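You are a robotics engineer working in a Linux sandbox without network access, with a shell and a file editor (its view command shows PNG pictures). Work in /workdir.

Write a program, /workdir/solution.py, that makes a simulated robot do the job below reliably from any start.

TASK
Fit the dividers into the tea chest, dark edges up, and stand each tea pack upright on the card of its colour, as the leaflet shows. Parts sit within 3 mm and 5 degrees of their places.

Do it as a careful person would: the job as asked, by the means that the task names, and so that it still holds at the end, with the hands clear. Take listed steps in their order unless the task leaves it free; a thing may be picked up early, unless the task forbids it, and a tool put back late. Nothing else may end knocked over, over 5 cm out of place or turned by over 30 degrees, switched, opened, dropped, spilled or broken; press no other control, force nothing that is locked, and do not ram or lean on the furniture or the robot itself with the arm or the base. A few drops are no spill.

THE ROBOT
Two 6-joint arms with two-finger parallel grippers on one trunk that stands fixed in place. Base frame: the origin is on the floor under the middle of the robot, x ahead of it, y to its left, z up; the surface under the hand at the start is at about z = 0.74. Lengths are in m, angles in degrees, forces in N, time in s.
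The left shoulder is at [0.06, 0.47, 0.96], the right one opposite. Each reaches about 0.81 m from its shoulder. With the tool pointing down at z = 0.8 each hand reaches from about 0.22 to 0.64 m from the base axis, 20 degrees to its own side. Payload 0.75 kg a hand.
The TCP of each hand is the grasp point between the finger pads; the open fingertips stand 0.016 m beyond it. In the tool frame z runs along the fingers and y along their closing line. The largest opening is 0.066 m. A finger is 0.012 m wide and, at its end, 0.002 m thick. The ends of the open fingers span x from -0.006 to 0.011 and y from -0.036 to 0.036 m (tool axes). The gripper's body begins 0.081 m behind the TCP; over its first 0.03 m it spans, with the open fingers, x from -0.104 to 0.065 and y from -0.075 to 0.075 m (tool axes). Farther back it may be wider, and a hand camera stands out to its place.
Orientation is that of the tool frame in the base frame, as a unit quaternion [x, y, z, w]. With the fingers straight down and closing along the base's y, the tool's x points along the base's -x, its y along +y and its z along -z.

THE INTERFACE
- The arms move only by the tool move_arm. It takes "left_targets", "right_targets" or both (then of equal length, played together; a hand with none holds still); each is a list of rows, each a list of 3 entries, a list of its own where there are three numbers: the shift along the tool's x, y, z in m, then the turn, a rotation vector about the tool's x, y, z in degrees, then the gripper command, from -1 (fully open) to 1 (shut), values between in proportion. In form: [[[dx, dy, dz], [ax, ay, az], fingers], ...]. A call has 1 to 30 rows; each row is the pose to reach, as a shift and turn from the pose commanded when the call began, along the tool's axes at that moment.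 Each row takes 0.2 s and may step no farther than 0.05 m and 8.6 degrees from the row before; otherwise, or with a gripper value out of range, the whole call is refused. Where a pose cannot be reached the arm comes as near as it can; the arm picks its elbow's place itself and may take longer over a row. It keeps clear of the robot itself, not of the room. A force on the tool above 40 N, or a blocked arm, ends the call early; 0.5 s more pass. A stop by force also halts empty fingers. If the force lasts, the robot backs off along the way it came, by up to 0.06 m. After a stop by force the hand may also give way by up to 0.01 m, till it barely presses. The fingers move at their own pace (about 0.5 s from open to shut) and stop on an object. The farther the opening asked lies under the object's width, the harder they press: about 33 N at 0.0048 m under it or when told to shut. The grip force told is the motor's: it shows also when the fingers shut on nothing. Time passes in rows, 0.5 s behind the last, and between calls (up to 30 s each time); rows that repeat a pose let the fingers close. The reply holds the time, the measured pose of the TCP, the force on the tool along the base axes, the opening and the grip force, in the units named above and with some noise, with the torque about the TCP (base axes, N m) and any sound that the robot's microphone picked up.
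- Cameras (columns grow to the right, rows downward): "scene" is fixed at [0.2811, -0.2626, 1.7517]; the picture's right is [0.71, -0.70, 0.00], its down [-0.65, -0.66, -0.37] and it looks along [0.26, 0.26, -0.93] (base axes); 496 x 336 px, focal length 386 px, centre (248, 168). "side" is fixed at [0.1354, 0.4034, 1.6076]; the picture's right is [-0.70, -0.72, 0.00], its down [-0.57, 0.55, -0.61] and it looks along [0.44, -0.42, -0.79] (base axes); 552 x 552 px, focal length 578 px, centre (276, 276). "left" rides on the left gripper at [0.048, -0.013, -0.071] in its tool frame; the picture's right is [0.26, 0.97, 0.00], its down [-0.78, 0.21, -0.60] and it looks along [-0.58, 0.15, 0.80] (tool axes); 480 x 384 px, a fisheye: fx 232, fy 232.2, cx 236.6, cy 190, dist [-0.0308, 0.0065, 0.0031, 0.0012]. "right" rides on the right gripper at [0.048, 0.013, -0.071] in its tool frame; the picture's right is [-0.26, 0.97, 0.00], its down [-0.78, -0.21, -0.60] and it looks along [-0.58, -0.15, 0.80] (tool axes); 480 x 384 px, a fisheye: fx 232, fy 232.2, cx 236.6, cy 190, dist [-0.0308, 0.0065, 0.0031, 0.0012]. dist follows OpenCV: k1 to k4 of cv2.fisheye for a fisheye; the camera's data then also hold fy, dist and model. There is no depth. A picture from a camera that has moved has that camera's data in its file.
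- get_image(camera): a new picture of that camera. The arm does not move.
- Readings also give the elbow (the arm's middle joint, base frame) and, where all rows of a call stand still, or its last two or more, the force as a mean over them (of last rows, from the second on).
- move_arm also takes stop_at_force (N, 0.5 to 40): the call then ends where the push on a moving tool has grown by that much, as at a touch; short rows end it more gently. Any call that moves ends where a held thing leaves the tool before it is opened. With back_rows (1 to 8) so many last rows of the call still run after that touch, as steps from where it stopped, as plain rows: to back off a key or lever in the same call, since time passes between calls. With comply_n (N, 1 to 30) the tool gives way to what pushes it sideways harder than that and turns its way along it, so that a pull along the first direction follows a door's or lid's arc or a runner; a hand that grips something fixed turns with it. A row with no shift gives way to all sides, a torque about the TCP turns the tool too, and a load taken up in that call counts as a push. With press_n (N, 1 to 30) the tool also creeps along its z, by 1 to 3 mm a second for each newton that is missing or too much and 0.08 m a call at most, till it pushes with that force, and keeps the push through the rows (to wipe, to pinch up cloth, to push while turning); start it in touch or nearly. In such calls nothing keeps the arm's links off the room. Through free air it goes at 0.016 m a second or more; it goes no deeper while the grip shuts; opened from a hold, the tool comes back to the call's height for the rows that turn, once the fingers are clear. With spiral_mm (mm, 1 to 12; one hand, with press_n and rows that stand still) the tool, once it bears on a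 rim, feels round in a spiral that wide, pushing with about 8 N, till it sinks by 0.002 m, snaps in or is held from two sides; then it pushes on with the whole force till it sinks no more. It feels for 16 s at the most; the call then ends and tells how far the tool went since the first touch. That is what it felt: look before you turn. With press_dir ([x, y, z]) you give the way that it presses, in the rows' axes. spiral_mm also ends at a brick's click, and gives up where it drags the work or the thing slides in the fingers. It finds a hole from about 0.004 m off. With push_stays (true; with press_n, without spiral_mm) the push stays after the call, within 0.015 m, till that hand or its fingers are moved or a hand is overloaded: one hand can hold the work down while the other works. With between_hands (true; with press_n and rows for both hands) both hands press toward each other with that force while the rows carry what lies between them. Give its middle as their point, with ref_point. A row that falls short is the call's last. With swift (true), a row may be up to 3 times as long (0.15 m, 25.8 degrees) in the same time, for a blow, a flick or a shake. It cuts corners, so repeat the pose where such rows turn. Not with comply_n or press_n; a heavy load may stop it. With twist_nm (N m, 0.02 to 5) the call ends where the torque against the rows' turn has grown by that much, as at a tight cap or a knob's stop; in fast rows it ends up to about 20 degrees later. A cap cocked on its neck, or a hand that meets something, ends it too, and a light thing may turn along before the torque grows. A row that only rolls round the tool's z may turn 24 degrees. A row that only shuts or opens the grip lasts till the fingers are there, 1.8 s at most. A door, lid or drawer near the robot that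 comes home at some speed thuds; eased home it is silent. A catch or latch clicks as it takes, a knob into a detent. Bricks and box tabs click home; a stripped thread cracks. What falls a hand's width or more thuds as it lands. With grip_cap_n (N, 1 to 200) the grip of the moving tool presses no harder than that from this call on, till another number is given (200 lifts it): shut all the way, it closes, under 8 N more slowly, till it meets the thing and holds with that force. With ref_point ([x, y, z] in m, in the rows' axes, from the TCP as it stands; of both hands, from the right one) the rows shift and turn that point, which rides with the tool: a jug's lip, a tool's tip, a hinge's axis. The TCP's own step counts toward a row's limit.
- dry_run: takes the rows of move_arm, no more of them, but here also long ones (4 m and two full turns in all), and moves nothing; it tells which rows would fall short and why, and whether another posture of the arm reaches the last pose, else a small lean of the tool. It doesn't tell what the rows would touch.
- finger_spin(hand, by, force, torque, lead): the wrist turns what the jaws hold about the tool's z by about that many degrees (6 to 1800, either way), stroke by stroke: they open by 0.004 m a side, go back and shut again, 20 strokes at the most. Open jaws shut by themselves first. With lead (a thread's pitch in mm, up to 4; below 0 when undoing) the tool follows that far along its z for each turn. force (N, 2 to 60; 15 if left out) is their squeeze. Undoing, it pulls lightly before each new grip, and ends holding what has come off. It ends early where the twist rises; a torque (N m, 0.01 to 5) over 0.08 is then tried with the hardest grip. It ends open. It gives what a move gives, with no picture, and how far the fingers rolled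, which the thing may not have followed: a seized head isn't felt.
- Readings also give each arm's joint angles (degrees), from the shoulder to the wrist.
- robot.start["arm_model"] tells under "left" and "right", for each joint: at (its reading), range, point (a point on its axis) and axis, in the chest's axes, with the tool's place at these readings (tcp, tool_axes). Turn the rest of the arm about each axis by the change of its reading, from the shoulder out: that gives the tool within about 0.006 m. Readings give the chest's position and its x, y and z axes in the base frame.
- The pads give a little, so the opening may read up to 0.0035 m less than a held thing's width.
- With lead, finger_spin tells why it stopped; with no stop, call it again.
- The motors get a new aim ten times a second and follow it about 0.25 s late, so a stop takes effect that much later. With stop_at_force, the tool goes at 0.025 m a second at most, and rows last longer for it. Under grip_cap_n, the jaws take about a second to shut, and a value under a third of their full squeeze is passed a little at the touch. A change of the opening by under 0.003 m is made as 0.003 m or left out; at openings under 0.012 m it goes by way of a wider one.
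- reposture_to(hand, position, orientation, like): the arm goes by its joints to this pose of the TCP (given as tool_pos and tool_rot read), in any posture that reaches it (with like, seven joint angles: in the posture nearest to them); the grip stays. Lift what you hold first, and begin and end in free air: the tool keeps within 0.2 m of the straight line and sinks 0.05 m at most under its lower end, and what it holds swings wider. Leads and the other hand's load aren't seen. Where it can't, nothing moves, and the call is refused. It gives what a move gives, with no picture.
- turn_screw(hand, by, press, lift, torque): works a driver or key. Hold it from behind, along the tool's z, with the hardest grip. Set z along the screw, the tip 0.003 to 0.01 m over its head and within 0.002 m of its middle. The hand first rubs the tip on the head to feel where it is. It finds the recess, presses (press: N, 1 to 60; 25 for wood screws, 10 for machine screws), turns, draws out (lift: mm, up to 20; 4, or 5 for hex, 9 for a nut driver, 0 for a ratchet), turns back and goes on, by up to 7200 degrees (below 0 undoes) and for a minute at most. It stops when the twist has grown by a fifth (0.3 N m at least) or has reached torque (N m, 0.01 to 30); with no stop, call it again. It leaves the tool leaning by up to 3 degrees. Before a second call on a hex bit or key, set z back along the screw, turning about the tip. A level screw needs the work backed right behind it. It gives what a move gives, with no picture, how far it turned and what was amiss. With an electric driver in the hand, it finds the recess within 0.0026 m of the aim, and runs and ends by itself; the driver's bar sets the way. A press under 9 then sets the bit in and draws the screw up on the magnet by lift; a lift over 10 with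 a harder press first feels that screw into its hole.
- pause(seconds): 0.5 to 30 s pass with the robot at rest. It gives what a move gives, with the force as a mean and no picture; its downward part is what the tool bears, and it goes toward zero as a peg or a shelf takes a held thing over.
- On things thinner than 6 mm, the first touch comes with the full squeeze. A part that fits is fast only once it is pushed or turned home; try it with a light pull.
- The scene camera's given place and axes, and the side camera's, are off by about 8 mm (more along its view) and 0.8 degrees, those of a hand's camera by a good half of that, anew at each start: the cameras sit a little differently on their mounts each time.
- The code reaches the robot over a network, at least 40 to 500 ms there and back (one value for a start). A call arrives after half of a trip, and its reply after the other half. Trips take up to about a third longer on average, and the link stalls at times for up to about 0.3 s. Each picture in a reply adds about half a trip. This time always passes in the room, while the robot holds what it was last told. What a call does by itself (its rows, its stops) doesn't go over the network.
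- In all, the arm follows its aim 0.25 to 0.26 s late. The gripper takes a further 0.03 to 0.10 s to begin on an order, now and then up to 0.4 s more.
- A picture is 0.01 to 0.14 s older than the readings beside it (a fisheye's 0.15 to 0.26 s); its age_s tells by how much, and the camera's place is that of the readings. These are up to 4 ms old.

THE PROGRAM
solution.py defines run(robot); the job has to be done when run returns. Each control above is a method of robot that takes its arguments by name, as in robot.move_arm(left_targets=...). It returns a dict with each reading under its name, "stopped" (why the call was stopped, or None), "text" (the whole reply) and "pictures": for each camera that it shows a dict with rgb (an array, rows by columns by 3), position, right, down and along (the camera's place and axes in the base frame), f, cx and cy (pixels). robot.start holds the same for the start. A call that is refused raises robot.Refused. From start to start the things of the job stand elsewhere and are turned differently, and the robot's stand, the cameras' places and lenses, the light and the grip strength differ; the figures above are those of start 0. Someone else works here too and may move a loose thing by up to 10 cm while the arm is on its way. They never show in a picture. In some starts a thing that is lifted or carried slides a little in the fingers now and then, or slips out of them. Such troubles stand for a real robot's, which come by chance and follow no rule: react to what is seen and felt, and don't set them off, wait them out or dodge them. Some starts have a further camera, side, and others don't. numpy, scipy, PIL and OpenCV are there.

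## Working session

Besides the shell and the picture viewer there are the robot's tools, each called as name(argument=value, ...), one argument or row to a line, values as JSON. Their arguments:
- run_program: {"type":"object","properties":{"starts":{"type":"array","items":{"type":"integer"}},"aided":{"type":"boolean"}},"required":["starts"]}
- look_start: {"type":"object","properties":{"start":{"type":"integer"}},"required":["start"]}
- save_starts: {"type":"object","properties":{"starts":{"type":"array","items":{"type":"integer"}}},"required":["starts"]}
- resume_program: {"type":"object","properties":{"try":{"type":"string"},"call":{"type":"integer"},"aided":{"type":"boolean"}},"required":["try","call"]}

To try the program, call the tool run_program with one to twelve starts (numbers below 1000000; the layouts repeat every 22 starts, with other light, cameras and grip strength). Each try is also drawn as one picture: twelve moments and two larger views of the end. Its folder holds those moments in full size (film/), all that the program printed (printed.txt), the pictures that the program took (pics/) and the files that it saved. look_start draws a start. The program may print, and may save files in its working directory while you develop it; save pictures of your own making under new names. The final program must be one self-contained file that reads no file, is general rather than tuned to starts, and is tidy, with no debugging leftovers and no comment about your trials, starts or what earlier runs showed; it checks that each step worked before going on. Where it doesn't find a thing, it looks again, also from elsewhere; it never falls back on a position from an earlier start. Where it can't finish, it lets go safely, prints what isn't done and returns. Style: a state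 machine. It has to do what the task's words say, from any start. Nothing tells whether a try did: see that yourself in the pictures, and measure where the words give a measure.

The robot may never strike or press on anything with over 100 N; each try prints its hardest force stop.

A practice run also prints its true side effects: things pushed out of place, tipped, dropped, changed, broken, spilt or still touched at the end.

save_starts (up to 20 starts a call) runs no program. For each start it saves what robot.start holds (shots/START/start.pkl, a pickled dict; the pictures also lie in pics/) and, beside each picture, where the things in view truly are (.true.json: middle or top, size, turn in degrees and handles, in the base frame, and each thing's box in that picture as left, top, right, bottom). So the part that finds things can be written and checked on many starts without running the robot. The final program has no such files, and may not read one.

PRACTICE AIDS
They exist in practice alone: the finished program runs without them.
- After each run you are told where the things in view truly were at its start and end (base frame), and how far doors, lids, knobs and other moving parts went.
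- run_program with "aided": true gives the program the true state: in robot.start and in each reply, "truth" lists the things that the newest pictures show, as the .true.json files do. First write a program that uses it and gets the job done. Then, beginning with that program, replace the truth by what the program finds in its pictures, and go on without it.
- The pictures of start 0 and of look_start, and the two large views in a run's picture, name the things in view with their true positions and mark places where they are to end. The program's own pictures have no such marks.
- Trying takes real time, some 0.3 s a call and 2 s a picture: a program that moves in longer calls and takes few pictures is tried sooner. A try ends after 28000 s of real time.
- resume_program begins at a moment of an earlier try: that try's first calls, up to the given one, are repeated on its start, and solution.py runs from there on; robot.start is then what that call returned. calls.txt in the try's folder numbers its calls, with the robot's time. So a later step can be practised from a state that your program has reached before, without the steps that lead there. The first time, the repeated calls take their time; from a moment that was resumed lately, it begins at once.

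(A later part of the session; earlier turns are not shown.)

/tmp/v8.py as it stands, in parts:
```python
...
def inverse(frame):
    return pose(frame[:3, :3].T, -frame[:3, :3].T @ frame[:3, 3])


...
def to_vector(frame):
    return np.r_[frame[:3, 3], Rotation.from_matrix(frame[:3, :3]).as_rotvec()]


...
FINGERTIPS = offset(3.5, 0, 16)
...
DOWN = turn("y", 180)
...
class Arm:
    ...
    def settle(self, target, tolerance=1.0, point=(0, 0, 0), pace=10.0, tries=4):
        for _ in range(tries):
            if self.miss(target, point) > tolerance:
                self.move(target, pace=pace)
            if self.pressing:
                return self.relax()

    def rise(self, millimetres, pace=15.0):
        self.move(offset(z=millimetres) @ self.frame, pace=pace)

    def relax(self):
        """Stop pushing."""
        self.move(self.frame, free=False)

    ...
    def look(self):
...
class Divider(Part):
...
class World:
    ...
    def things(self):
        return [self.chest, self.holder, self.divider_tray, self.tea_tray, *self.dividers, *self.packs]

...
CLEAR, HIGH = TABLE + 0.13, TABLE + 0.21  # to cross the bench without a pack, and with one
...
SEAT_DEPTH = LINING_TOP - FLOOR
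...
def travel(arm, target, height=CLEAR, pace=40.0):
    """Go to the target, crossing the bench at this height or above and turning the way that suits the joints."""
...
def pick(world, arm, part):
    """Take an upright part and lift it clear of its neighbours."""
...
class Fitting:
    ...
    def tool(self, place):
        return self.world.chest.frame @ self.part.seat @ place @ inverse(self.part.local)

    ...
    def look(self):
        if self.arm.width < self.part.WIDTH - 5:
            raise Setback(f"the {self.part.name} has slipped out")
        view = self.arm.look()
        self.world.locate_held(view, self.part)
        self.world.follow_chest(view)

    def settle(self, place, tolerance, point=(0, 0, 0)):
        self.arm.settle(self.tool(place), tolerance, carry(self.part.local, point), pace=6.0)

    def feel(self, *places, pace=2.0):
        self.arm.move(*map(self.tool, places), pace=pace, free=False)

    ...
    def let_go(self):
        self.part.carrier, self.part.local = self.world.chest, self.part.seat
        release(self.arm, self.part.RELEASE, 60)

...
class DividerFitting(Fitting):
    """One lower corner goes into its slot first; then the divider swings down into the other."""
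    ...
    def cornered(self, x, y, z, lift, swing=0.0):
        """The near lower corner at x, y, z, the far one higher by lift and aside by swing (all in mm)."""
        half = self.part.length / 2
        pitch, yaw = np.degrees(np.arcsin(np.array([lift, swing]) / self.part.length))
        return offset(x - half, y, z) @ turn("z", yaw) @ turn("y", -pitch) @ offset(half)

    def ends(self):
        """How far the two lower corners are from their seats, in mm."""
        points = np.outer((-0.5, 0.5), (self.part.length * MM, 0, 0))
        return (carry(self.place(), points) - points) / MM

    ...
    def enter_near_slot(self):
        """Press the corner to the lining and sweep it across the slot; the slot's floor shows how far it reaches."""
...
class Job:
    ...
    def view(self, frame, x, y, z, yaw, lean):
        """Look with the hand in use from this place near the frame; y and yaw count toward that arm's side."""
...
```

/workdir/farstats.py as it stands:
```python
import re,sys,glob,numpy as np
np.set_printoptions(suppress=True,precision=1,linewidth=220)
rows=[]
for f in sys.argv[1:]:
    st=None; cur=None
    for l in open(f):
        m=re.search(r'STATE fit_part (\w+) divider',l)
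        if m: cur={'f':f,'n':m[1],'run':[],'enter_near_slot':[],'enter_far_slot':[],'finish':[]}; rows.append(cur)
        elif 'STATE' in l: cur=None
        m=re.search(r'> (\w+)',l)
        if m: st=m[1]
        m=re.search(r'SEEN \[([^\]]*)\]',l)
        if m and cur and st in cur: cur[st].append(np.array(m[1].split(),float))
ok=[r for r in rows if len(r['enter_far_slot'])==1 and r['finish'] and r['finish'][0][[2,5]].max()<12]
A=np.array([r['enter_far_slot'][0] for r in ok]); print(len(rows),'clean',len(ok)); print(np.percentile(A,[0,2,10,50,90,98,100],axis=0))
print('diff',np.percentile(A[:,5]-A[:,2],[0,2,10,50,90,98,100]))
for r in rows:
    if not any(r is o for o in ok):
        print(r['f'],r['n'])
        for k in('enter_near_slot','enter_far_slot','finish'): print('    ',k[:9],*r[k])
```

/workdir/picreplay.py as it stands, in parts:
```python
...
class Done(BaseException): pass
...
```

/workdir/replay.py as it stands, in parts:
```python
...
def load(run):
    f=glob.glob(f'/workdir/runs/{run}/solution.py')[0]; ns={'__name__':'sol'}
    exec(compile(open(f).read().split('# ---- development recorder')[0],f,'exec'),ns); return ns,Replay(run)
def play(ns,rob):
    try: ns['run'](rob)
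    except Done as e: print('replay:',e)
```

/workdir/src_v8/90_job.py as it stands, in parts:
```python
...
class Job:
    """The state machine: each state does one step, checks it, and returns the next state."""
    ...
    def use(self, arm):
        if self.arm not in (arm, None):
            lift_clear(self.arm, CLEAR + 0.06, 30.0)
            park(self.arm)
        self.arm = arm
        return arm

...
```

```bash
cd /workdir && python3 farstats.py runs/02[0-9]*/trace.txt runs/04[2356]*/trace.txt runs/051*/trace.txt /tmp/pr13*.txt /tmp/pr14[1-7].txt| cut -c1-230; grep -H "SLID.*divider" runs/04[2356]*/trace.txt runs/02[5-9]*/trace.txt | cut -c6-140; cat t_held3.py
```

```text
398 clean 379
[[-3.9 -1.  31.3 -3.9 -1.1 32.5]
 [-1.9 -0.8 33.5 -1.9 -0.9 36. ]
 [-1.4 -0.6 35.1 -1.4 -0.6 37.1]
 [-0.5  0.3 36.5 -0.6  0.2 38.6]
 [ 0.1  0.6 37.8  0.1  0.8 40.4]
 [ 0.6  0.7 38.8  0.6  1.  41.6]
 [ 1.   0.9 39.8  0.8  1.2 42.9]]
diff [-2.2 -0.9  0.8  2.2  3.7  5.2  8.1]
runs/023_start3/trace.txt right
     enter_nea [ 5.6  2.2 38.5  2.1  4.4 71.1] [ 1.7  0.6 37.3 -1.7  0.7 69.2]
     enter_far [ 0.  -0.3 37.4  0.   0.6 39.2]
     finish
runs/023_start8/trace.txt left
     enter_nea [ 3.4 -0.9 36.5  0.1 -1.9 68.4] [ 3.6 -0.8 35.8  0.3 -2.7 67.7] [ 3.4 -0.1 36.9  0.  -1.4 68.9]
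     enter_far
     finish
runs/023_start8/trace.txt left
     enter_nea [ 5.3  0.4 37.1  2.  -2.3 69.1] [ 3.4 -0.7 36.8  0.  -1.5 69.1] [ 3.3  0.1 36.9 -0.1 -0.9 69.1]
     enter_far
     finish
runs/023_start8/trace.txt left
     enter_nea [ 3.8 -0.8 34.8  0.3 -2.1 67.3] [ 6.6 -4.  38.5  3.3 -6.  70.5] [ 3.3 -0.8 37.4 -0.4 -2.8 71. ]
     enter_far
     finish
runs/024_start20/trace.txt left
     enter_nea [-6.2  0.8 41.2 -8.6 -0.  68. ]
     enter_far [ 2.4  2.7 35.7  1.7  0.7 50.5] [-1.6  1.  34.8 -2.5  1.9 51.9] [-3.   1.  37.6 -3.1  0.  39.5]
     finish [-1.9  1.   2.4 -1.9  1.   3.4] [-1.4  0.6  2.1 -1.4  0.8  3. ] [-0.9  0.9  1.5 -0.9  1.   2.9] [-0.6  1.1  1.1 -0.6  1.2  2.8]
runs/024_start5/trace.txt long
     enter_nea [ 1.6  0.1 36.3 -1.2  0.9 68.6]
     enter_far [ 0.2  0.8 33.9 -0.2  1.7 47. ] [-0.3  0.8 33.8 -0.4  0.5 40.8]
     finish [ 0.7  0.2 -0.5  0.7  0.8 -0.2]
runs/024_start8/trace.txt long
     enter_nea [ 2.9  1.8 34.8  0.   2.5 67.5]
     enter_far [-3.2  0.3 35.9 -3.3 -2.1 41.1]
     finish [ 3.6 -0.6 21.7  1.8 -1.7 48. ] [ 2.  -0.7 25.3  0.8 -1.3 46.8] [ 2.6 -0.7 23.8  1.2 -1.6 47.1] [ 3.2 -0.6 22.   1.5 -0.9 47.4]
runs/025_start34/trace.txt long
     enter_nea [ 3.8  0.2 36.8  1.1 -1.  68.9] [ 0.2 -0.2 37.  -2.7 -1.4 70. ]
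     enter_far [ 5.3  0.4 33.9  4.3  1.  53.3] [ 4.1  0.  36.6  4.  -0.7 42. ]
     finish [4.5 0.4 2.2 4.4 0.  5.2] [ 5.   0.5  1.9  5.  -0.2  5. ] [ 5.6  0.6  1.5  5.6 -0.4  5.3] [ 5.7  0.7  1.5  5.6 -0.1  4.7]
runs/025_start34/trace.txt long
     enter_nea [ 1.  -0.7 37.9 -1.6 -1.5 69.2]
     enter_far [ 4.8 -0.6 37.1  4.5 -1.2 48.1] [ 4.5 -0.1 36.8  4.5 -0.8 40.1]
     finish [ 4.6  0.1  2.2  4.6 -0.8  4.1] [ 5.1  0.2  1.7  5.  -0.7  5.1] [ 5.6 -0.2  1.8  5.5 -0.4  4.8] [6.  0.5 1.9 6.  0.1 4.6]
runs/025_start34/trace.txt long
     enter_nea [ 0.4 -0.7 37.7 -2.4 -1.5 70. ]
     enter_far [ 4.4  0.2 39.2  4.3 -0.6 44.8] [ 4.8 -0.4 36.9  4.7 -0.9 42.7]
     finish [ 5.   0.4  2.2  5.  -0.3  5. ] [ 5.2  0.5  1.8  5.1 -0.9  5.1] [ 5.7  0.5  1.5  5.6 -0.6  5. ] [ 6.5  0.7  1.5  6.4 -0.5  5. ]
runs/025_start34/trace.txt long
     enter_nea [ 0.5 -0.8 37.6 -2.4 -1.2 71. ]
     enter_far [ 6.   0.4 36.4  5.9 -0.1 43.9] [ 5.3  0.2 37.1  5.2 -0.9 42. ]
     finish [ 5.6  0.5  2.   5.5 -0.5  4.5] [ 5.4  0.3  1.7  5.4 -0.4  4.5] [ 5.6  0.4  1.6  5.6 -0.7  4.6] [ 6.6  0.6  1.5  6.6 -0.4  4.4]
runs/027_start47/trace.txt long
     enter_nea [ 4.9 -2.1 37.4  2.1 -4.1 70. ] [ 4.9 -1.5 37.   1.9 -4.  71. ] [ 4.6 -3.3 37.3  1.6 -5.1 71.2]
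     enter_far
     finish
runs/027_start51/trace.txt long
     enter_nea [ 0.6  0.1 35.6 -2.   0.4 66.5]
     enter_far [-1.  -0.1 37.9 -1.   1.8 42.1]
     finish [-1.5 -0.  25.1 -1.6  3.4 28.8] [ 3.   0.6 20.8  1.1  1.5 48. ] [ 3.4  0.8 21.   1.4  1.2 48.2] [ 3.3  0.5 21.4  1.6 -0.2 47.5]
runs/042_start102/trace.txt long
     enter_nea [ 4.7 -1.1 37.6  2.  -3.1 69.6] [ 1.  -0.6 36.7 -1.6 -2.2 67.8]
     enter_far [-1.2  0.6 37.  -1.2  0.5 39.4]
     finish [-0.4  0.8 13.7 -0.4  0.6 14.2] [ 0.3  0.5  1.6  0.3  1.1 -1.8]
runs/043_start115/trace.txt long
     enter_nea [ 1.9 -0.6 35.8 -0.9 -1.  68.3]
     enter_far [ 0.9  0.5 36.2  0.7  0.2 46.7] [-0.7  0.5 37.8 -0.7 -0.3 41.1]
     finish [ 0.6  0.4 -0.5  0.6 -0.4  0.1]
runs/045_start133/trace.txt middle
     enter_nea [ 1.2 -0.8 37.5 -2.3 -0.5 70.3]
     enter_far [-1.1 -0.8 38.6 -1.1 -0.1 40.7]
     finish [-1.  -0.9 20.5 -1.  -0.4 22.2] [-0.9 -0.9 19.2 -0.9 -0.6 20.7] [ 0.2 -0.5  0.4  0.2 -1.2  1.8]
runs/051_start146/trace.txt right
     enter_nea [ 2.5 -0.1 35.1 -1.   1.5 67.7]
     enter_far [ 1.1  0.5 35.2  0.8  0.4 44.1] [ 0.8 -0.8 35.3  0.7  0.8 37.6]
     finish [-0.2 -1.2  0.7 -0.3  0.5  4.7] [-0.1 -1.2  1.  -0.1 -0.9  3.1]
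/tmp/pr137.txt long
     enter_nea [ 0.6 -0.8 36.6 -2.  -1.2 67.7]
     enter_far [ 5.   0.2 36.8  4.9 -0.4 43.7] [ 4.2 -0.7 37.2  4.1 -1.1 42.2]
     finish [ 4.9 -0.1  2.3  4.9 -0.8  4.2] [ 4.4  0.3  1.8  4.4 -0.8  4.8]
/tmp/pr144.txt right
     enter_nea [-3.9  1.4 38.2 -6.1  4.3 64. ]
     enter_far [-2.6 -1.9 38.1 -2.8 -1.9 45.1] [-0.3 -0.5 35.5 -0.7 -1.4 47.4] [-0.4 -1.1 38.2 -0.6 -0.9 47.6]
     finish
042_start102/trace.txt:  96    SLID middle divider [ 1.7 -0.4  3.8] [-0.07 -1.22  0.16]
042_start102/trace.txt: 127    SLID right divider [ 1.  -0.4  4.5] [ 0.64 -1.47 -0.17]
042_start102/trace.txt: 158    SLID left divider [2.5 0.  4.6] [ 0.26 -1.7  -0.06]
042_start103/trace.txt: 127    SLID right divider [-3.1 -0.2 -2.3] [ 0.21  4.54 -0.28]
042_start104/trace.txt:  84    SLID long divider [3.9 0.1 0.3] [0.21 0.13 0.18]
042_start106/trace.txt: 123    SLID right divider [-0.9 -0.1 -2.1] [-0.05  2.78 -0.16]
042_start107/trace.txt: 108    SLID middle divider [ -0.8   0.  -17.4] [-0.04 -0.98 -0.03]
042_start98/trace.txt: 109    SLID middle divider [ 1.6 -0.1  2.1] [ 0.26 -2.3  -0.09]
043_start113/trace.txt:  94    SLID middle divider [-0.7 -0.4  3.6] [0.38 0.89 0.18]
043_start113/trace.txt:  99    SLID middle divider [-1.8  0.3 -3.2] [0.1  2.02 0.28]
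043_start113/trace.txt: 122    SLID right divider [-3.1  0.2  0.5] [0.51 2.02 0.4 ]
043_start115/trace.txt:  90    SLID long divider [ 0.7 -0.2  1.4] [-0.24 -2.34 -0.16]
043_start116/trace.txt: 127    SLID right divider [-1.1  0.9 -0.5] [0.21 3.18 0.02]
043_start118/trace.txt:  97    SLID middle divider [ 2.4 -0.1  3.6] [ 0.14 -3.33 -0.18]
045_start123/trace.txt:  77    SLID long divider [ -2.    1.9 -19.3] [0.3  0.59 0.23]
045_start123/trace.txt: 167    SLID right divider [-0.1 -2.2 -1.7] [-0.53  2.4   0.15]
045_start131/trace.txt:  79    SLID long divider [ 2.  -1.4  7.6] [ 0.73 -4.27 -0.25]
045_start131/trace.txt:  89    SLID long divider [ 5.7  0.1 -1.5] [-0.07 -1.08  0.08]
045_start134/trace.txt:  78    SLID long divider [-1.6  1.6 -2.7] [-0.07  3.43 -0.13]
045_start134/trace.txt: 169    SLID left divider [-1.3  0.1 -1.5] [0.12 2.3  0.13]
045_start135/trace.txt: 118    SLID right divider [0.8 0.9 3.3] [ 0.11 -1.1  -0.04]
045_start43/trace.txt:  99    SLID middle divider [-2.1  0.1 -0.1] [ 0.32  3.35 -0.01]
045_start43/trace.txt: 159    SLID left divider [ -2.8   0.5 -12.5] [-0.19  5.49  0.03]
045_start65/trace.txt: 161    SLID left divider [-0.6 -0.9 -2.1] [-0.56  2.37  0.01]
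045_start70/trace.txt:  65    SLID long divider [-0.9 -0.8  3.5] [ 0.44  1.18 -0.67]
045_start70/trace.txt:  75    SLID long divider [-0.4  0.1 -4.7] [-0.25  0.29  0.09]
045_start70/trace.txt: 187    SLID left divider [ 0.   0.  -4.5] [ 0.08  2.45 -0.17]
045_start73/trace.txt: 164    SLID left divider [-0.7 -0.7 -1.8] [-0.38  2.59  0.1 ]
045_start82/trace.txt:  74    SLID long divider [-1.9  0.4 -2.5] [0.13 4.55 0.15]
045_start88/trace.txt: 117    SLID right divider [-0.6  0.7 -2.5] [-0.04  3.65 -0.24]
046_start3/trace.txt: 130    SLID right divider [-3.2  0.1  1. ] [0.63 1.87 0.59]
025_start34/trace.txt:  88    SLID long divider [ 6.6 -0.2  5.9] [-0.   -5.49  0.18]
025_start34/trace.txt: 107    SLID long divider [-6.4  0.4 -2.6] [0.05 1.76 0.26]
025_start34/trace.txt: 116    SLID long divider [ 5.4 -0.2  3.5] [ 0.2  -2.59 -0.1 ]
025_start34/trace.txt: 135    SLID long divider [-6.2  0.4 -2.8] [-0.04  1.18  0.14]
025_start34/trace.txt: 142    SLID long divider [ 5.8 -0.3  3.2] [ 0.2  -0.94 -0.07]
025_start34/trace.txt: 161    SLID long divider [-6.8  0.4 -3.2] [-0.02  1.71  0.18]
025_start34/trace.txt: 170    SLID long divider [ 6.6 -0.4  3.2] [ 0.21 -1.52 -0.22]
025_start37/trace.txt: 127    SLID right divider [-1.5  0.7 -2.9] [0.12 3.71 0.11]
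025_start42/trace.txt: 107    SLID middle divider [-1.5  0.2 -2.8] [-0.31  3.17 -0.02]
025_start44/trace.txt: 147    SLID left divider [-0.9  0.7  0.5] [-0.14  2.49  0.06]
027_start46/trace.txt: 137    SLID right divider [-1.3  0.5 -0.1] [ 0.39  2.66 -0.16]
027_start47/trace.txt: 128    SLID right divider [0.7 0.3 3.5] [ 0.51 -1.04 -0.25]
027_start47/trace.txt: 158    SLID left divider [2.4 0.8 4.9] [ 1.46 -2.84 -0.65]
027_start47/trace.txt: 171    SLID left divider [-1.9  0.6 -3.1] [0.11 1.97 0.47]
027_start51/trace.txt:  87    SLID long divider [-0.2  0.6 -4.3] [-0.23 -0.68  0.44]
027_start51/trace.txt:  89    SLID long divider [ 3.7 -0.8  9. ] [-0.08 -7.94 -0.6 ]
027_start51/trace.txt:  92    SLID long divider [ 3.5 -0.1  3.4] [ 0.09 -8.03 -0.45]
027_start51/trace.txt:  95    SLID long divider [3.2 0.  3.5] [ 0.04 -7.94 -0.28]
027_start51/trace.txt: 143    SLID middle divider [ 1.3 -0.9  5.9] [ 0.52 -1.02 -0.38]
027_start51/trace.txt: 146    SLID middle divider [-0.2  0.6 -5.4] [-0.41  0.03  0.27]
import os; os.environ['OMP_NUM_THREADS']=os.environ['OPENBLAS_NUM_THREADS']='1'
from lib import *
import glob,types
from multiprocessing import Pool
def one(d):
    w=World(); w.packs=[next(p for p in w.packs if p.colour==c) for c in d['order']]
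    for t,F in zip(w.things(),d['frames']): t.frame=F
    part=w.things()[d['k']]; part.ride(types.SimpleNamespace(frame=d['tool']))
    v=View.__new__(View); v.__dict__=d['view']; v.rgb=v.rgb.astype(np.float32); t=d['truth']
    def st(): return f"dz {((part.frame@part.middle)[2,3]-t['centre'][2])*1e3:4.0f} tilt {np.degrees(np.arccos(min(1,part.frame[2,2]))):3.0f}"
    a=st(); F=[]; f=w.fit; w.fit=lambda *a,**k:(F.append(f(*a,**k)),F[-1])[1]; t0=time.time()
    try: w.locate_held(v,part); q=min(F,key=lambda x:abs(x.frame-part.frame).max()); b=st()+f' q {q.quality:.2f} n {q.count}'
    except Setback: b='LOST'
    return f"{d['run']} {d['i']} {d['name']:14s} believed {a} -> {b} | true {t['tilt']}  {time.time()-t0:.1f}s"
for r in Pool(2).map(one,[d for f in sorted(glob.glob('/tmp/held/*.pkl')) for d in pickle.load(open(f,'rb'))[:4] if 'order' in d],1): print(r)
```

```bash
cd /workdir && cat > heldset.py <<'E'
"""collect the looks at held dividers of aided tries into /tmp/hd/RUN.pkl"""
import os; os.environ['OMP_NUM_THREADS']=os.environ['OPENBLAS_NUM_THREADS']='1'
import sys,replay,pickle,numpy as np
run=sys.argv[1]; ns,rob=replay.load(run); out=[]; os.makedirs('/tmp/hd',exist_ok=True)
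W=ns['World']; lh,fc=W.locate_held,W.follow_chest; cur={}
def locate_held(w,view,part):
    if part not in w.dividers: raise replay.Done('packs')
    v=dict(view.__dict__); v['rgb']=v['rgb'].astype(np.float16)
    cur['d']=dict(run=run,i=rob.i,name=part.name,k=w.things().index(part),frames=[t.frame for t in w.things()],tool=part.carrier.frame,view=v,
       truth=rob.log[rob.i][2].get('truth'),seat=part.seat,origin=part.origin)
    lh(w,view,part); cur['d']['est']=part.frame
def follow(w,view):
    fc(w,view)
    if 'd' in cur: d=cur.pop('d'); d['chest']=w.chest.frame; out.append(d)
W.locate_held=locate_held; W.follow_chest=follow; ns['print']=lambda *a:0
replay.play(ns,rob); pickle.dump(out,open(f'/tmp/hd/{run}.pkl','wb')); print(run,len(out))
E
df -h /tmp | tail -1; time python3 heldset.py 051_start146; python3 -c "
import pickle
d=pickle.load(open('/tmp/hd/051_start146.pkl','rb'))
for e in d[:3]: print([t for t in e['truth'] if 'long' in t['name'] or 'chest' in t['name']])"; for r in 034 035 036 042 043 045 046 047 048; do ls runs/$r*/log.pkl | wc -l; done | tr '\n' ' '
```

```text
/dev/vda        252G   24G   58G  30% /
replay: packs
051_start146 21
[{'name': 'long divider', 'centre': [0.332, -0.041, 0.857], 'size': [0.191, 0.008, 0.046], 'yaw': -89.0, 'tilt': 10, 'foot_top_z': [0.818, 0.895]}, {'name': 'tea chest', 'centre': [0.332, -0.038, 0.77], 'size': [0.208, 0.172, 0.06], 'yaw': -88.0, 'tilt': 0, 'foot_top_z': [0.74, 0.8]}]
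[{'name': 'long divider', 'centre': [0.331, -0.035, 0.825], 'size': [0.191, 0.008, 0.046], 'yaw': -88.0, 'tilt': 10, 'foot_top_z': [0.786, 0.864]}, {'name': 'tea chest', 'centre': [0.332, -0.038, 0.77], 'size': [0.208, 0.172, 0.06], 'yaw': -88.0, 'tilt': 0, 'foot_top_z': [0.74, 0.8]}]
[{'name': 'long divider', 'centre': [0.332, -0.038, 0.811], 'size': [0.191, 0.008, 0.046], 'yaw': -88.0, 'tilt': 1, 'foot_top_z': [0.786, 0.836]}, {'name': 'tea chest', 'centre': [0.332, -0.038, 0.77], 'size': [0.208, 0.172, 0.06], 'yaw': -88.0, 'tilt': 0, 'foot_top_z': [0.74, 0.8]}]
2 12 12 12 12 12 6 8 6 
real	0m37.050s
user	0m36.733s
sys	0m0.348s
```

```bash
cd /workdir && ls runs | grep -E "^0(35|36|42|43|45)_" | xargs -P2 -n1 python3 heldset.py > /tmp/heldset.log 2>&1; grep -v replay /tmp/heldset.log | tr '\n' ' '
```

```text
Still running in the background as job /tmp/bash_jobs.1000/ddee77ed64ca (pid 18742).
```

```bash
cd /workdir && cat ed.py; cat tail_swing.py; cat > tail_far.py <<'E'

# ---- experiment: how much error do the far-slot sweeps bear
Divider.LEANS=(15,20)
def _paths(s):
    return {'old':((0,12,0),(0,8,0),(0,7,s),(0,5,-s),(0,4,s/2),(0,2,0)),
            'new':((0,12,0),(0,8,0),(0,6,s),(0,4,-s),(0,2,1.5*s),(0,0,-1.5*s),(2,0,0))}
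def _exp(self):
    arm=self.use(self.left); w=self.world; d=w.dividers[0]; self.part=d
    pick(w,arm,d); F=DividerFitting(w,arm,d); rng=np.random.default_rng(int(abs(d.origin[0,3])*1e6))
    for trial in range(5):
        dz,dy=rng.choice([-2,1,4]),rng.choice([-2.5,-1.5,1.5,2.5])
        for name in rng.permutation(list(_paths(2))):
            above=F.cornered(10,0,SEAT_DEPTH+20,32); travel(arm,F.tool(above),0,pace=25.0) if trial or 'in' in dir() else travel(arm,F.tool(above),CLEAR,pace=25.0)
            F.look(); F.settle(above,2.0); F.enter_near_slot()
            F.feel(*(F.cornered(-1.5,0,F.ENTRY-z,lift+dz,sw+dy) for z,lift,sw in _paths(2.0)[name])); F.look()
            t=[t for t in REC.log[-1][2]['truth'] if 'long' in t['name']][0]
            print('X',name,dz,dy,'IN' if t['foot_top_z'][1]<0.8425 else 'out',t['foot_top_z'],F.ends()[:,2].round(0),F.ends()[1,1].round(1),'lean %.0f'%-np.degrees(to_vector(inverse(d.local)@FINGERTIPS@DOWN)[4]),file=open('x.txt','a'))
            arm.relax(); arm.rise(30)
    F.run(); F.let_go(); return None
_init=Job.__init__
def _i(self,robot):
    _init(self,robot); self.exp=lambda:_exp(self); self.agenda=[self.survey,self.bring_tray,self.bring_chest,self.exp]
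Job.__init__=_i
Job.after_setback=lambda s,st:None
E
cat src/90_job.py tail_far.py > /tmp/e.py; ./build.sh dev /tmp/e.py
```

```text
import glob
def rep(a,b,n=1):
    hits=[f for f in sorted(glob.glob('/workdir/src/*.py')) if a in open(f).read()]
    c=sum(open(f).read().count(a) for f in hits)
    assert c>=1 and (n is None or c==n),(c,a)
    for f in hits:
        s=open(f).read(); open(f,'w').write(s.replace(a,b))
def between(a,b,new):
    """replace from the start of a up to (not including) b"""
    hits=[f for f in sorted(glob.glob('/workdir/src/*.py')) if a in open(f).read()]; assert len(hits)==1,(hits,a)
    s=open(hits[0]).read(); assert s.count(a)==1,a; i=s.index(a); j=len(s) if b is None else s.index(b,i+1); open(hits[0],'w').write(s[:i]+new+s[j:])


def run(robot):
    """Dev: make packs swing in the fingers by dragging their foot over the chest's rim; also jolt the chest's belief."""
    job = Job(robot); w = job.world
    rng = np.random.default_rng(int(abs(robot.start["right_tool_pos"][0]) * 1e4))
    real, seen = job.fit_part, set()
    picks = {int(rng.integers(0, 4)): 1, int(rng.integers(4, 8)): -1}; m = int(rng.integers(3, 8))

    def fit_part():
        part, arm = job.part, job.arm
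        if part in w.packs and part not in seen:
            seen.add(part); k = w.packs.index(part)
            if k in picks:
                s = picks[k]; far = rng.uniform(25, 45)
                base = w.chest.frame @ (offset(-CHEST_X - 32, -50) if s > 0 else offset(CHEST_X + 32, -50))
                T = [base @ offset(s * d, 0, 30) @ inverse(part.local) for d in (-6, far)]
                travel(arm, T[0], HIGH); arm.move(T[1], pace=4.0, free=False); arm.move(offset(-s * 8) @ arm.frame, free=False); lift_clear(arm, HIGH)
                print("swing", part.name, s, [t["tilt"] for t in robot.get_image(camera="right")["truth"] if t["name"].startswith(part.colour + " tea")])
            elif k == m:
                a = rng.uniform(0, 6.28); d = 0.09 * np.array([np.cos(a), np.sin(a)]); w.chest.frame = shift(*d) @ w.chest.frame @ turn("z", rng.uniform(-12, 12)); print("jolt", d.round(3))
        return real()
    job.fit_part = fit_part
    job.run()
    print("tilts", [t["tilt"] for t in robot.get_image(camera="scene")["truth"] if "tea pack" in t["name"]])
1938 solution.py
```

run_program(
  starts=[146,51,8,115,5,137],
  aided=true,
)

```text
start 146: the program ran to its end; ended at 361 s after 181 calls; force stops 0; side effects: none; picture: runs/053_start146/film.png
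truly, at the start (base frame, m): long divider middle [0.607, 0.258, 0.773], turned -81.0 degrees; short divider middle [0.429, 0.23, 0.773], turned -81.0 degrees; short divider middle [0.489, 0.239, 0.773], turned -81.0 degrees; short divider middle [0.548, 0.249, 0.773], turned -81.0 degrees; black tea pack middle [0.645, -0.454, 0.785], turned -80.0 degrees; blue tea pack middle [0.52, -0.307, 0.785], turned -84.0 degrees; green tea pack middle [0.734, -0.357, 0.785], turned -84.0 degrees; yellow tea pack middle [0.545, -0.469, 0.785], turned -81.0 degrees; red tea pack middle [0.621, -0.292, 0.785], turned -83.0 degrees; orange tea pack middle [0.722, -0.276, 0.785], turned -82.0 degrees; purple tea pack middle [0.532, -0.388, 0.785], turned -79.0 degrees; white tea pack middle [0.639, -0.388, 0.785], turned 93.0 degrees; cocoa drink box middle [0.367, -0.919, 0.757], turned 11.0 degrees; divider holder middle [0.518, 0.244, 0.753], turned -81.0 degrees; divider tray middle [0.538, 0.247, 0.746], turned -81.0 degrees; tea chest middle [0.544, -0.088, 0.77], turned -81.0 degrees
truly, at the end (base frame, m): long divider middle [0.333, -0.034, 0.774], turned -88.0 degrees; short divider middle [0.429, 0.23, 0.773], turned -81.0 degrees; short divider middle [0.488, 0.239, 0.773], turned -81.0 degrees; short divider middle [0.548, 0.248, 0.773], turned -81.0 degrees; black tea pack middle [0.645, -0.454, 0.785], turned -80.0 degrees; blue tea pack middle [0.52, -0.307, 0.785], turned -84.0 degrees; green tea pack middle [0.734, -0.357, 0.785], turned -84.0 degrees; yellow tea pack middle [0.545, -0.469, 0.785], turned -81.0 degrees; red tea pack middle [0.621, -0.292, 0.785], turned -83.0 degrees; orange tea pack middle [0.722, -0.276, 0.785], turned -82.0 degrees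; purple tea pack middle [0.532, -0.388, 0.785], turned -79.0 degrees; white tea pack middle [0.639, -0.388, 0.785], turned 93.0 degrees; tea chest middle [0.333, -0.033, 0.77], turned -88.0 degrees; divider holder middle [0.518, 0.244, 0.753], turned -81.0 degrees; divider tray middle [0.538, 0.247, 0.746], turned -81.0 degrees; cocoa drink box middle [0.367, -0.919, 0.757], turned 11.0 degrees

start 51: the program ran to its end; ended at 419 s after 207 calls; force stops 0; side effects: none; picture: runs/053_start51/film.png
truly, at the start (base frame, m): long divider middle [0.696, 0.295, 0.773], turned -100.0 degrees; short divider middle [0.518, 0.327, 0.773], turned -100.0 degrees; short divider middle [0.578, 0.317, 0.773], turned -100.0 degrees; short divider middle [0.637, 0.306, 0.773], turned -100.0 degrees; black tea pack middle [0.507, -0.354, 0.785], turned -99.0 degrees; blue tea pack middle [0.436, -0.174, 0.785], turned -103.0 degrees; green tea pack middle [0.622, -0.291, 0.785], turned -103.0 degrees; yellow tea pack middle [0.407, -0.335, 0.785], turned -100.0 degrees; red tea pack middle [0.536, -0.192, 0.785], turned -102.0 degrees; orange tea pack middle [0.637, -0.21, 0.785], turned -101.0 degrees; purple tea pack middle [0.422, -0.255, 0.785], turned -98.0 degrees; white tea pack middle [0.496, -0.276, 0.785], turned 18.0 degrees; tea tray middle [0.522, -0.273, 0.746], turned -100.0 degrees; tea chest middle [0.53, 0.025, 0.77], turned -100.0 degrees; divider holder middle [0.607, 0.311, 0.753], turned -100.0 degrees; divider tray middle [0.627, 0.308, 0.746], turned -100.0 degrees
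truly, at the end (base frame, m): long divider middle [0.321, 0.013, 0.774], turned -85.0 degrees; short divider middle [0.42, 0.348, 0.773], turned -100.0 degrees; short divider middle [0.479, 0.338, 0.773], turned -100.0 degrees; short divider middle [0.538, 0.327, 0.773], turned -100.0 degrees; black tea pack middle [0.507, -0.354, 0.785], turned -99.0 degrees; blue tea pack middle [0.436, -0.174, 0.785], turned -103.0 degrees; green tea pack middle [0.622, -0.291, 0.785], turned -103.0 degrees; yellow tea pack middle [0.407, -0.335, 0.785], turned -100.0 degrees; red tea pack middle [0.536, -0.192, 0.785], turned -102.0 degrees; orange tea pack middle [0.637, -0.21, 0.785], turned -101.0 degrees; purple tea pack middle [0.422, -0.255, 0.785], turned -98.0 degrees; white tea pack middle [0.496, -0.276, 0.785], turned 18.0 degrees; tea chest middle [0.321, 0.014, 0.77], turned -85.0 degrees; raisin box middle [0.217, -0.726, 0.75], turned -12.0 degrees; cocoa drink box middle [0.094, -0.704, 0.757], turned -8.0 degrees; cheese pack middle [0.33, -0.746, 0.75], turned -9.0 degrees

start 8: the program ran to its end; ended at 376 s after 179 calls; force stops 0; side effects: none; picture: runs/053_start8/film.png
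truly, at the start (base frame, m): long divider middle [0.613, 0.272, 0.773], turned -93.0 degrees; short divider middle [0.433, 0.28, 0.773], turned -93.0 degrees; short divider middle [0.493, 0.278, 0.773], turned -93.0 degrees; short divider middle [0.553, 0.275, 0.773], turned -93.0 degrees; black tea pack middle [0.525, -0.371, 0.785], turned -91.0 degrees; blue tea pack middle [0.428, -0.204, 0.785], turned -95.0 degrees; green tea pack middle [0.63, -0.293, 0.785], turned -95.0 degrees; yellow tea pack middle [0.423, -0.368, 0.785], turned -92.0 degrees; red tea pack middle [0.53, -0.207, 0.785], turned -94.0 degrees; orange tea pack middle [0.632, -0.211, 0.785], turned -93.0 degrees; purple tea pack middle [0.426, -0.286, 0.785], turned -90.0 degrees; white tea pack middle [0.528, -0.289, 0.785], turned -89.0 degrees; tea chest middle [0.493, 0.007, 0.77], turned -92.0 degrees; tea tray middle [0.528, -0.289, 0.746], turned -92.0 degrees; divider holder middle [0.523, 0.276, 0.753], turned -93.0 degrees; divider tray middle [0.543, 0.275, 0.746], turned -93.0 degrees
truly, at the end (base frame, m): long divider middle [0.337, -0.013, 0.774], turned -84.0 degrees; short divider middle [0.433, 0.28, 0.773], turned -93.0 degrees; short divider middle [0.493, 0.278, 0.773], turned -93.0 degrees; short divider middle [0.553, 0.275, 0.773], turned -93.0 degrees; black tea pack middle [0.525, -0.371, 0.785], turned -91.0 degrees; blue tea pack middle [0.428, -0.204, 0.785], turned -95.0 degrees; green tea pack middle [0.63, -0.293, 0.785], turned -95.0 degrees; yellow tea pack middle [0.423, -0.368, 0.785], turned -92.0 degrees; red tea pack middle [0.53, -0.207, 0.785], turned -94.0 degrees; orange tea pack middle [0.632, -0.211, 0.785], turned -93.0 degrees; purple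 tea pack middle [0.426, -0.286, 0.785], turned -90.0 degrees; white tea pack middle [0.528, -0.289, 0.785], turned -89.0 degrees; tea chest middle [0.337, -0.013, 0.77], turned -84.0 degrees; cocoa drink box middle [0.165, -0.777, 0.757], turned 0.0 degrees; raisin box middle [0.29, -0.781, 0.75], turned -4.0 degrees; divider holder middle [0.523, 0.276, 0.753], turned -93.0 degrees

start 115: the program ran to its end; ended at 414 s after 211 calls; force stops 0; side effects: none; picture: runs/053_start115/film.png
truly, at the start (base frame, m): long divider middle [0.648, 0.236, 0.773], turned -96.0 degrees; short divider middle [0.469, 0.255, 0.773], turned -96.0 degrees; short divider middle [0.529, 0.248, 0.773], turned -96.0 degrees; short divider middle [0.588, 0.242, 0.773], turned -96.0 degrees; black tea pack middle [0.507, -0.425, 0.785], turned -95.0 degrees; blue tea pack middle [0.423, -0.251, 0.785], turned -99.0 degrees; green tea pack middle [0.617, -0.354, 0.785], turned -99.0 degrees; yellow tea pack middle [0.406, -0.414, 0.785], turned -96.0 degrees; red tea pack middle [0.525, -0.262, 0.785], turned -98.0 degrees; orange tea pack middle [0.626, -0.273, 0.785], turned -97.0 degrees; purple tea pack middle [0.414, -0.333, 0.785], turned -94.0 degrees; white tea pack middle [0.516, -0.343, 0.785], turned -93.0 degrees; tea chest middle [0.502, -0.045, 0.77], turned -96.0 degrees; divider holder middle [0.559, 0.245, 0.753], turned -96.0 degrees; divider tray middle [0.578, 0.243, 0.746], turned -96.0 degrees
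truly, at the end (base frame, m): long divider middle [0.332, -0.019, 0.774], turned -87.0 degrees; short divider middle [0.411, 0.278, 0.773], turned -96.0 degrees; short divider middle [0.471, 0.272, 0.773], turned -96.0 degrees; short divider middle [0.531, 0.265, 0.773], turned -96.0 degrees; black tea pack middle [0.507, -0.425, 0.785], turned -95.0 degrees; blue tea pack middle [0.423, -0.251, 0.785], turned -99.0 degrees; green tea pack middle [0.617, -0.354, 0.785], turned -99.0 degrees; yellow tea pack middle [0.406, -0.414, 0.785], turned -96.0 degrees; red tea pack middle [0.525, -0.262, 0.785], turned -98.0 degrees; orange tea pack middle [0.626, -0.273, 0.785], turned -97.0 degrees; purple tea pack middle [0.414, -0.333, 0.785], turned -94.0 degrees; white tea pack middle [0.516, -0.343, 0.785], turned -93.0 degrees; tea chest middle [0.332, -0.019, 0.77], turned -87.0 degrees; raisin box middle [0.244, -0.817, 0.75], turned -8.0 degrees; cocoa drink box middle [0.12, -0.804, 0.757], turned -4.0 degrees; divider holder middle [0.501, 0.268, 0.753], turned -96.0 degrees

start 5: the program ran to its end; ended at 418 s after 208 calls; force stops 0; side effects: none; picture: runs/053_start5/film.png
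truly, at the start (base frame, m): long divider middle [0.648, 0.236, 0.773], turned -96.0 degrees; short divider middle [0.469, 0.255, 0.773], turned -96.0 degrees; short divider middle [0.529, 0.248, 0.773], turned -96.0 degrees; short divider middle [0.588, 0.242, 0.773], turned -96.0 degrees; black tea pack middle [0.507, -0.425, 0.785], turned -95.0 degrees; blue tea pack middle [0.423, -0.251, 0.785], turned -99.0 degrees; green tea pack middle [0.617, -0.354, 0.785], turned -99.0 degrees; yellow tea pack middle [0.406, -0.414, 0.785], turned -96.0 degrees; red tea pack middle [0.525, -0.262, 0.785], turned -98.0 degrees; orange tea pack middle [0.626, -0.273, 0.785], turned -97.0 degrees; purple tea pack middle [0.414, -0.333, 0.785], turned -94.0 degrees; white tea pack middle [0.516, -0.343, 0.785], turned -93.0 degrees; tea tray middle [0.516, -0.343, 0.746], turned -96.0 degrees; tea chest middle [0.502, -0.045, 0.77], turned -96.0 degrees; divider holder middle [0.559, 0.245, 0.753], turned -96.0 degrees; divider tray middle [0.578, 0.243, 0.746], turned -96.0 degrees
truly, at the end (base frame, m): long divider middle [0.327, -0.016, 0.774], turned -87.0 degrees; short divider middle [0.409, 0.278, 0.773], turned -97.0 degrees; short divider middle [0.469, 0.271, 0.773], turned -96.0 degrees; short divider middle [0.528, 0.264, 0.773], turned -96.0 degrees; black tea pack middle [0.507, -0.425, 0.785], turned -95.0 degrees; blue tea pack middle [0.423, -0.251, 0.785], turned -99.0 degrees; green tea pack middle [0.617, -0.354, 0.785], turned -99.0 degrees; yellow tea pack middle [0.406, -0.414, 0.785], turned -96.0 degrees; red tea pack middle [0.525, -0.262, 0.785], turned -98.0 degrees; orange tea pack middle [0.626, -0.273, 0.785], turned -97.0 degrees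; purple tea pack middle [0.414, -0.333, 0.785], turned -94.0 degrees; white tea pack middle [0.516, -0.343, 0.785], turned -93.0 degrees; tea chest middle [0.326, -0.016, 0.77], turned -87.0 degrees; raisin box middle [0.244, -0.817, 0.75], turned -8.0 degrees; cocoa drink box middle [0.12, -0.804, 0.757], turned -4.0 degrees; divider holder middle [0.499, 0.267, 0.753], turned -97.0 degrees

start 137: the program ran to its end; ended at 389 s after 207 calls; force stops 0; side effects: none; picture: runs/053_start137/film.png
truly, at the start (base frame, m): long divider middle [0.648, 0.236, 0.773], turned -96.0 degrees; short divider middle [0.469, 0.255, 0.773], turned -96.0 degrees; short divider middle [0.529, 0.248, 0.773], turned -96.0 degrees; short divider middle [0.588, 0.242, 0.773], turned -96.0 degrees; black tea pack middle [0.507, -0.425, 0.785], turned -95.0 degrees; blue tea pack middle [0.423, -0.251, 0.785], turned -99.0 degrees; green tea pack middle [0.617, -0.354, 0.785], turned -99.0 degrees; yellow tea pack middle [0.406, -0.414, 0.785], turned -96.0 degrees; red tea pack middle [0.524, -0.262, 0.785], turned -98.0 degrees; orange tea pack middle [0.626, -0.273, 0.785], turned -97.0 degrees; purple tea pack middle [0.414, -0.333, 0.785], turned -94.0 degrees; white tea pack middle [0.516, -0.344, 0.785], turned -93.0 degrees; tea tray middle [0.516, -0.344, 0.746], turned -96.0 degrees; tea chest middle [0.502, -0.045, 0.77], turned -96.0 degrees
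truly, at the end (base frame, m): long divider middle [0.319, -0.007, 0.774], turned -88.0 degrees; short divider middle [0.41, 0.277, 0.773], turned -96.0 degrees; short divider middle [0.469, 0.27, 0.773], turned -96.0 degrees; short divider middle [0.529, 0.263, 0.773], turned -96.0 degrees; black tea pack middle [0.507, -0.425, 0.785], turned -95.0 degrees; blue tea pack middle [0.423, -0.251, 0.785], turned -99.0 degrees; green tea pack middle [0.617, -0.354, 0.785], turned -99.0 degrees; yellow tea pack middle [0.406, -0.414, 0.785], turned -96.0 degrees; red tea pack middle [0.524, -0.262, 0.785], turned -98.0 degrees; orange tea pack middle [0.626, -0.273, 0.785], turned -97.0 degrees; purple tea pack middle [0.414, -0.333, 0.785], turned -94.0 degrees; white tea pack middle [0.516, -0.344, 0.785], turned -93.0 degrees; tea chest middle [0.319, -0.007, 0.77], turned -88.0 degrees; raisin box middle [0.244, -0.817, 0.75], turned -8.0 degrees; cocoa drink box middle [0.12, -0.804, 0.757], turned -4.0 degrees; divider holder middle [0.499, 0.267, 0.753], turned -96.0 degrees
```

```bash
cd /workdir && for d in runs/053*; do echo $d; cut -c3- $d/x.txt | paste - - ; done; cat runs/053*/x.txt | awk '{print $2,$5}' | sort | uniq -c; cat /tmp/bash_jobs.1000/ddee77ed64ca/stdout | sed 's/_start/_/g'
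```

```text
runs/053_start115
old 4 2.5 out [0.788, 0.844] [38. 47.] 3.5 lean 15	new 4 2.5 IN [0.787, 0.84] [37. 43.] 0.5 lean 15
new 1 -1.5 IN [0.783, 0.841] [33. 44.] 0.3 lean 12	old 1 -1.5 out [0.786, 0.844] [36. 47.] -3.0 lean 10
new 4 1.5 IN [0.786, 0.837] [35. 40.] -0.2 lean 9	old 4 1.5 IN [0.787, 0.84] [36. 43.] 0.3 lean 9
old 1 -2.5 IN [0.787, 0.837] [36. 40.] -0.9 lean 9	new 1 -2.5 IN [0.786, 0.834] [34. 38.] -0.8 lean 9
old 1 2.5 out [0.788, 0.844] [37. 47.] 3.1 lean 7	new 1 2.5 IN [0.786, 0.835] [35. 38.] 0.4 lean 6
runs/053_start137
new 4 1.5 IN [0.784, 0.837] [35. 39.] 0.5 lean 16	old 4 1.5 out [0.785, 0.846] [37. 47.] 1.2 lean 15
old 1 1.5 out [0.786, 0.844] [38. 44.] 2.9 lean 14	new 1 1.5 IN [0.779, 0.84] [30. 41.] 0.7 lean 10
old -2 2.5 IN [0.784, 0.836] [36. 35.] 1.2 lean 10	new -2 2.5 IN [0.783, 0.831] [35. 33.] 0.9 lean 9
old -2 -1.5 IN [0.775, 0.833] [37. 38.] -1.7 lean 4	new -2 -1.5 IN [0.775, 0.833] [37. 37.] -0.9 lean 3
old -2 -2.5 IN [0.774, 0.832] [36. 37.] -2.0 lean 3	new -2 -2.5 IN [0.775, 0.833] [37. 38.] -1.8 lean 3
runs/053_start146
old 1 -1.5 IN [0.786, 0.837] [36. 41.] -0.0 lean 16	new 1 -1.5 IN [0.784, 0.834] [35. 37.] 0.1 lean 15
old 1 -1.5 IN [0.784, 0.834] [35. 38.] -0.5 lean 15	new 1 -1.5 IN [0.782, 0.83] [34. 34.] 0.7 lean 15
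new 1 1.5 out [0.775, 0.844] [27. 45.] 2.5 lean 10	old 1 1.5 out [0.786, 0.843] [38. 43.] 2.4 lean 9
old -2 1.5 IN [0.783, 0.836] [35. 36.] 1.4 lean 8	new -2 1.5 IN [0.783, 0.832] [34. 32.] 1.0 lean 8
old -2 -2.5 IN [0.785, 0.836] [36. 38.] -0.6 lean 7	new -2 -2.5 IN [0.784, 0.832] [35. 34.] -0.6 lean 7
runs/053_start5
old 4 2.5 IN [0.785, 0.84] [36. 42.] 0.7 lean 16	new 4 2.5 out [0.781, 0.844] [31. 47.] 2.7 lean 12
new -2 1.5 IN [0.784, 0.831] [35. 34.] 0.2 lean 12	old -2 1.5 IN [0.785, 0.835] [36. 38.] 0.5 lean 12
old -2 1.5 IN [0.786, 0.835] [37. 38.] 0.5 lean 12	new -2 1.5 out [0.777, 0.844] [28. 46.] 3.7 lean 6
new 4 2.5 IN [0.782, 0.836] [33. 38.] 0.6 lean 5	old 4 2.5 IN [0.785, 0.84] [36. 42.] 0.6 lean 5
old 4 -1.5 IN [0.786, 0.84] [36. 43.] -0.8 lean 4	new 4 -1.5 IN [0.784, 0.837] [35. 39.] -0.1 lean 4
runs/053_start51
old -2 2.5 IN [0.781, 0.83] [36. 28.] 1.3 lean 17	new -2 2.5 IN [0.785, 0.834] [36. 34.] 1.4 lean 16
old 1 2.5 IN [0.785, 0.832] [36. 39.] 0.3 lean 14	new 1 2.5 IN [0.783, 0.83] [35. 29.] 1.4 lean 16
old -2 -2.5 out [0.78, 0.844] [32. 45.] -1.8 lean 12	new -2 -2.5 IN [0.773, 0.829] [34. 31.] -1.3 lean 8
old -2 1.5 IN [0.784, 0.836] [35. 36.] 0.5 lean 12	new -2 1.5 out [0.776, 0.846] [28. 46.] 3.9 lean 6
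old 1 1.5 IN [0.786, 0.838] [37. 40.] -0.1 lean 5	new 1 1.5 IN [0.782, 0.832] [34. 34.] 0.8 lean 5
runs/053_start8
new -2 2.5 out [0.773, 0.844] [26. 40.] 4.4 lean 7	old -2 2.5 out [0.783, 0.844] [36. 43.] 4.2 lean 3
new 1 1.5 IN [0.775, 0.831] [37. 21.] 1.0 lean 1	old 1 1.5 IN [0.785, 0.84] [37. 40.] 1.0 lean 1
new 4 1.5 IN [0.783, 0.838] [35. 38.] 0.4 lean 1	old 4 1.5 IN [0.785, 0.841] [36. 42.] 0.6 lean 1
old 1 -2.5 IN [0.785, 0.84] [37. 40.] -0.4 lean 1	new 1 -2.5 IN [0.785, 0.838] [36. 39.] -0.4 lean 1
old -2 1.5 IN [0.784, 0.836] [36. 36.] 0.7 lean 1	new -2 1.5 IN [0.782, 0.831] [34. 31.] 1.0 lean 1
     25 new IN
      5 new out
     22 old IN
      8 old out
035_43 18 035_109 18 035_62 16 035_68 16 035_69 16 035_71 17 035_72 17 035_73 18 035_70 0 035_74 17 035_75 17 035_87 16 036_76 16 036_77 17 036_78 17 036_79 18 036_70 7 036_81 16 036_82 17 036_80 5 036_83 21 036_84 16 036_85 16 036_86 18 042_100 16 042_101 16 042_102 23 042_103 16 042_104 16 042_105 19 042_106 16 042_107 16 042_91 18 042_97 16 042_98 18 042_99 16 043_108 19 043_110 18 043_111 18 043_112 19 043_113 16 043_114 18 043_115 18 043_116 16 043_117 20 043_118 17 043_119 16 043_120 16 045_123 17 045_124 16 045_131 18 045_133 19 045_134 17 045_135 16 045_43 16 045_65 18 045_70 17 045_73 17 045_82 17 045_88 16 
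```

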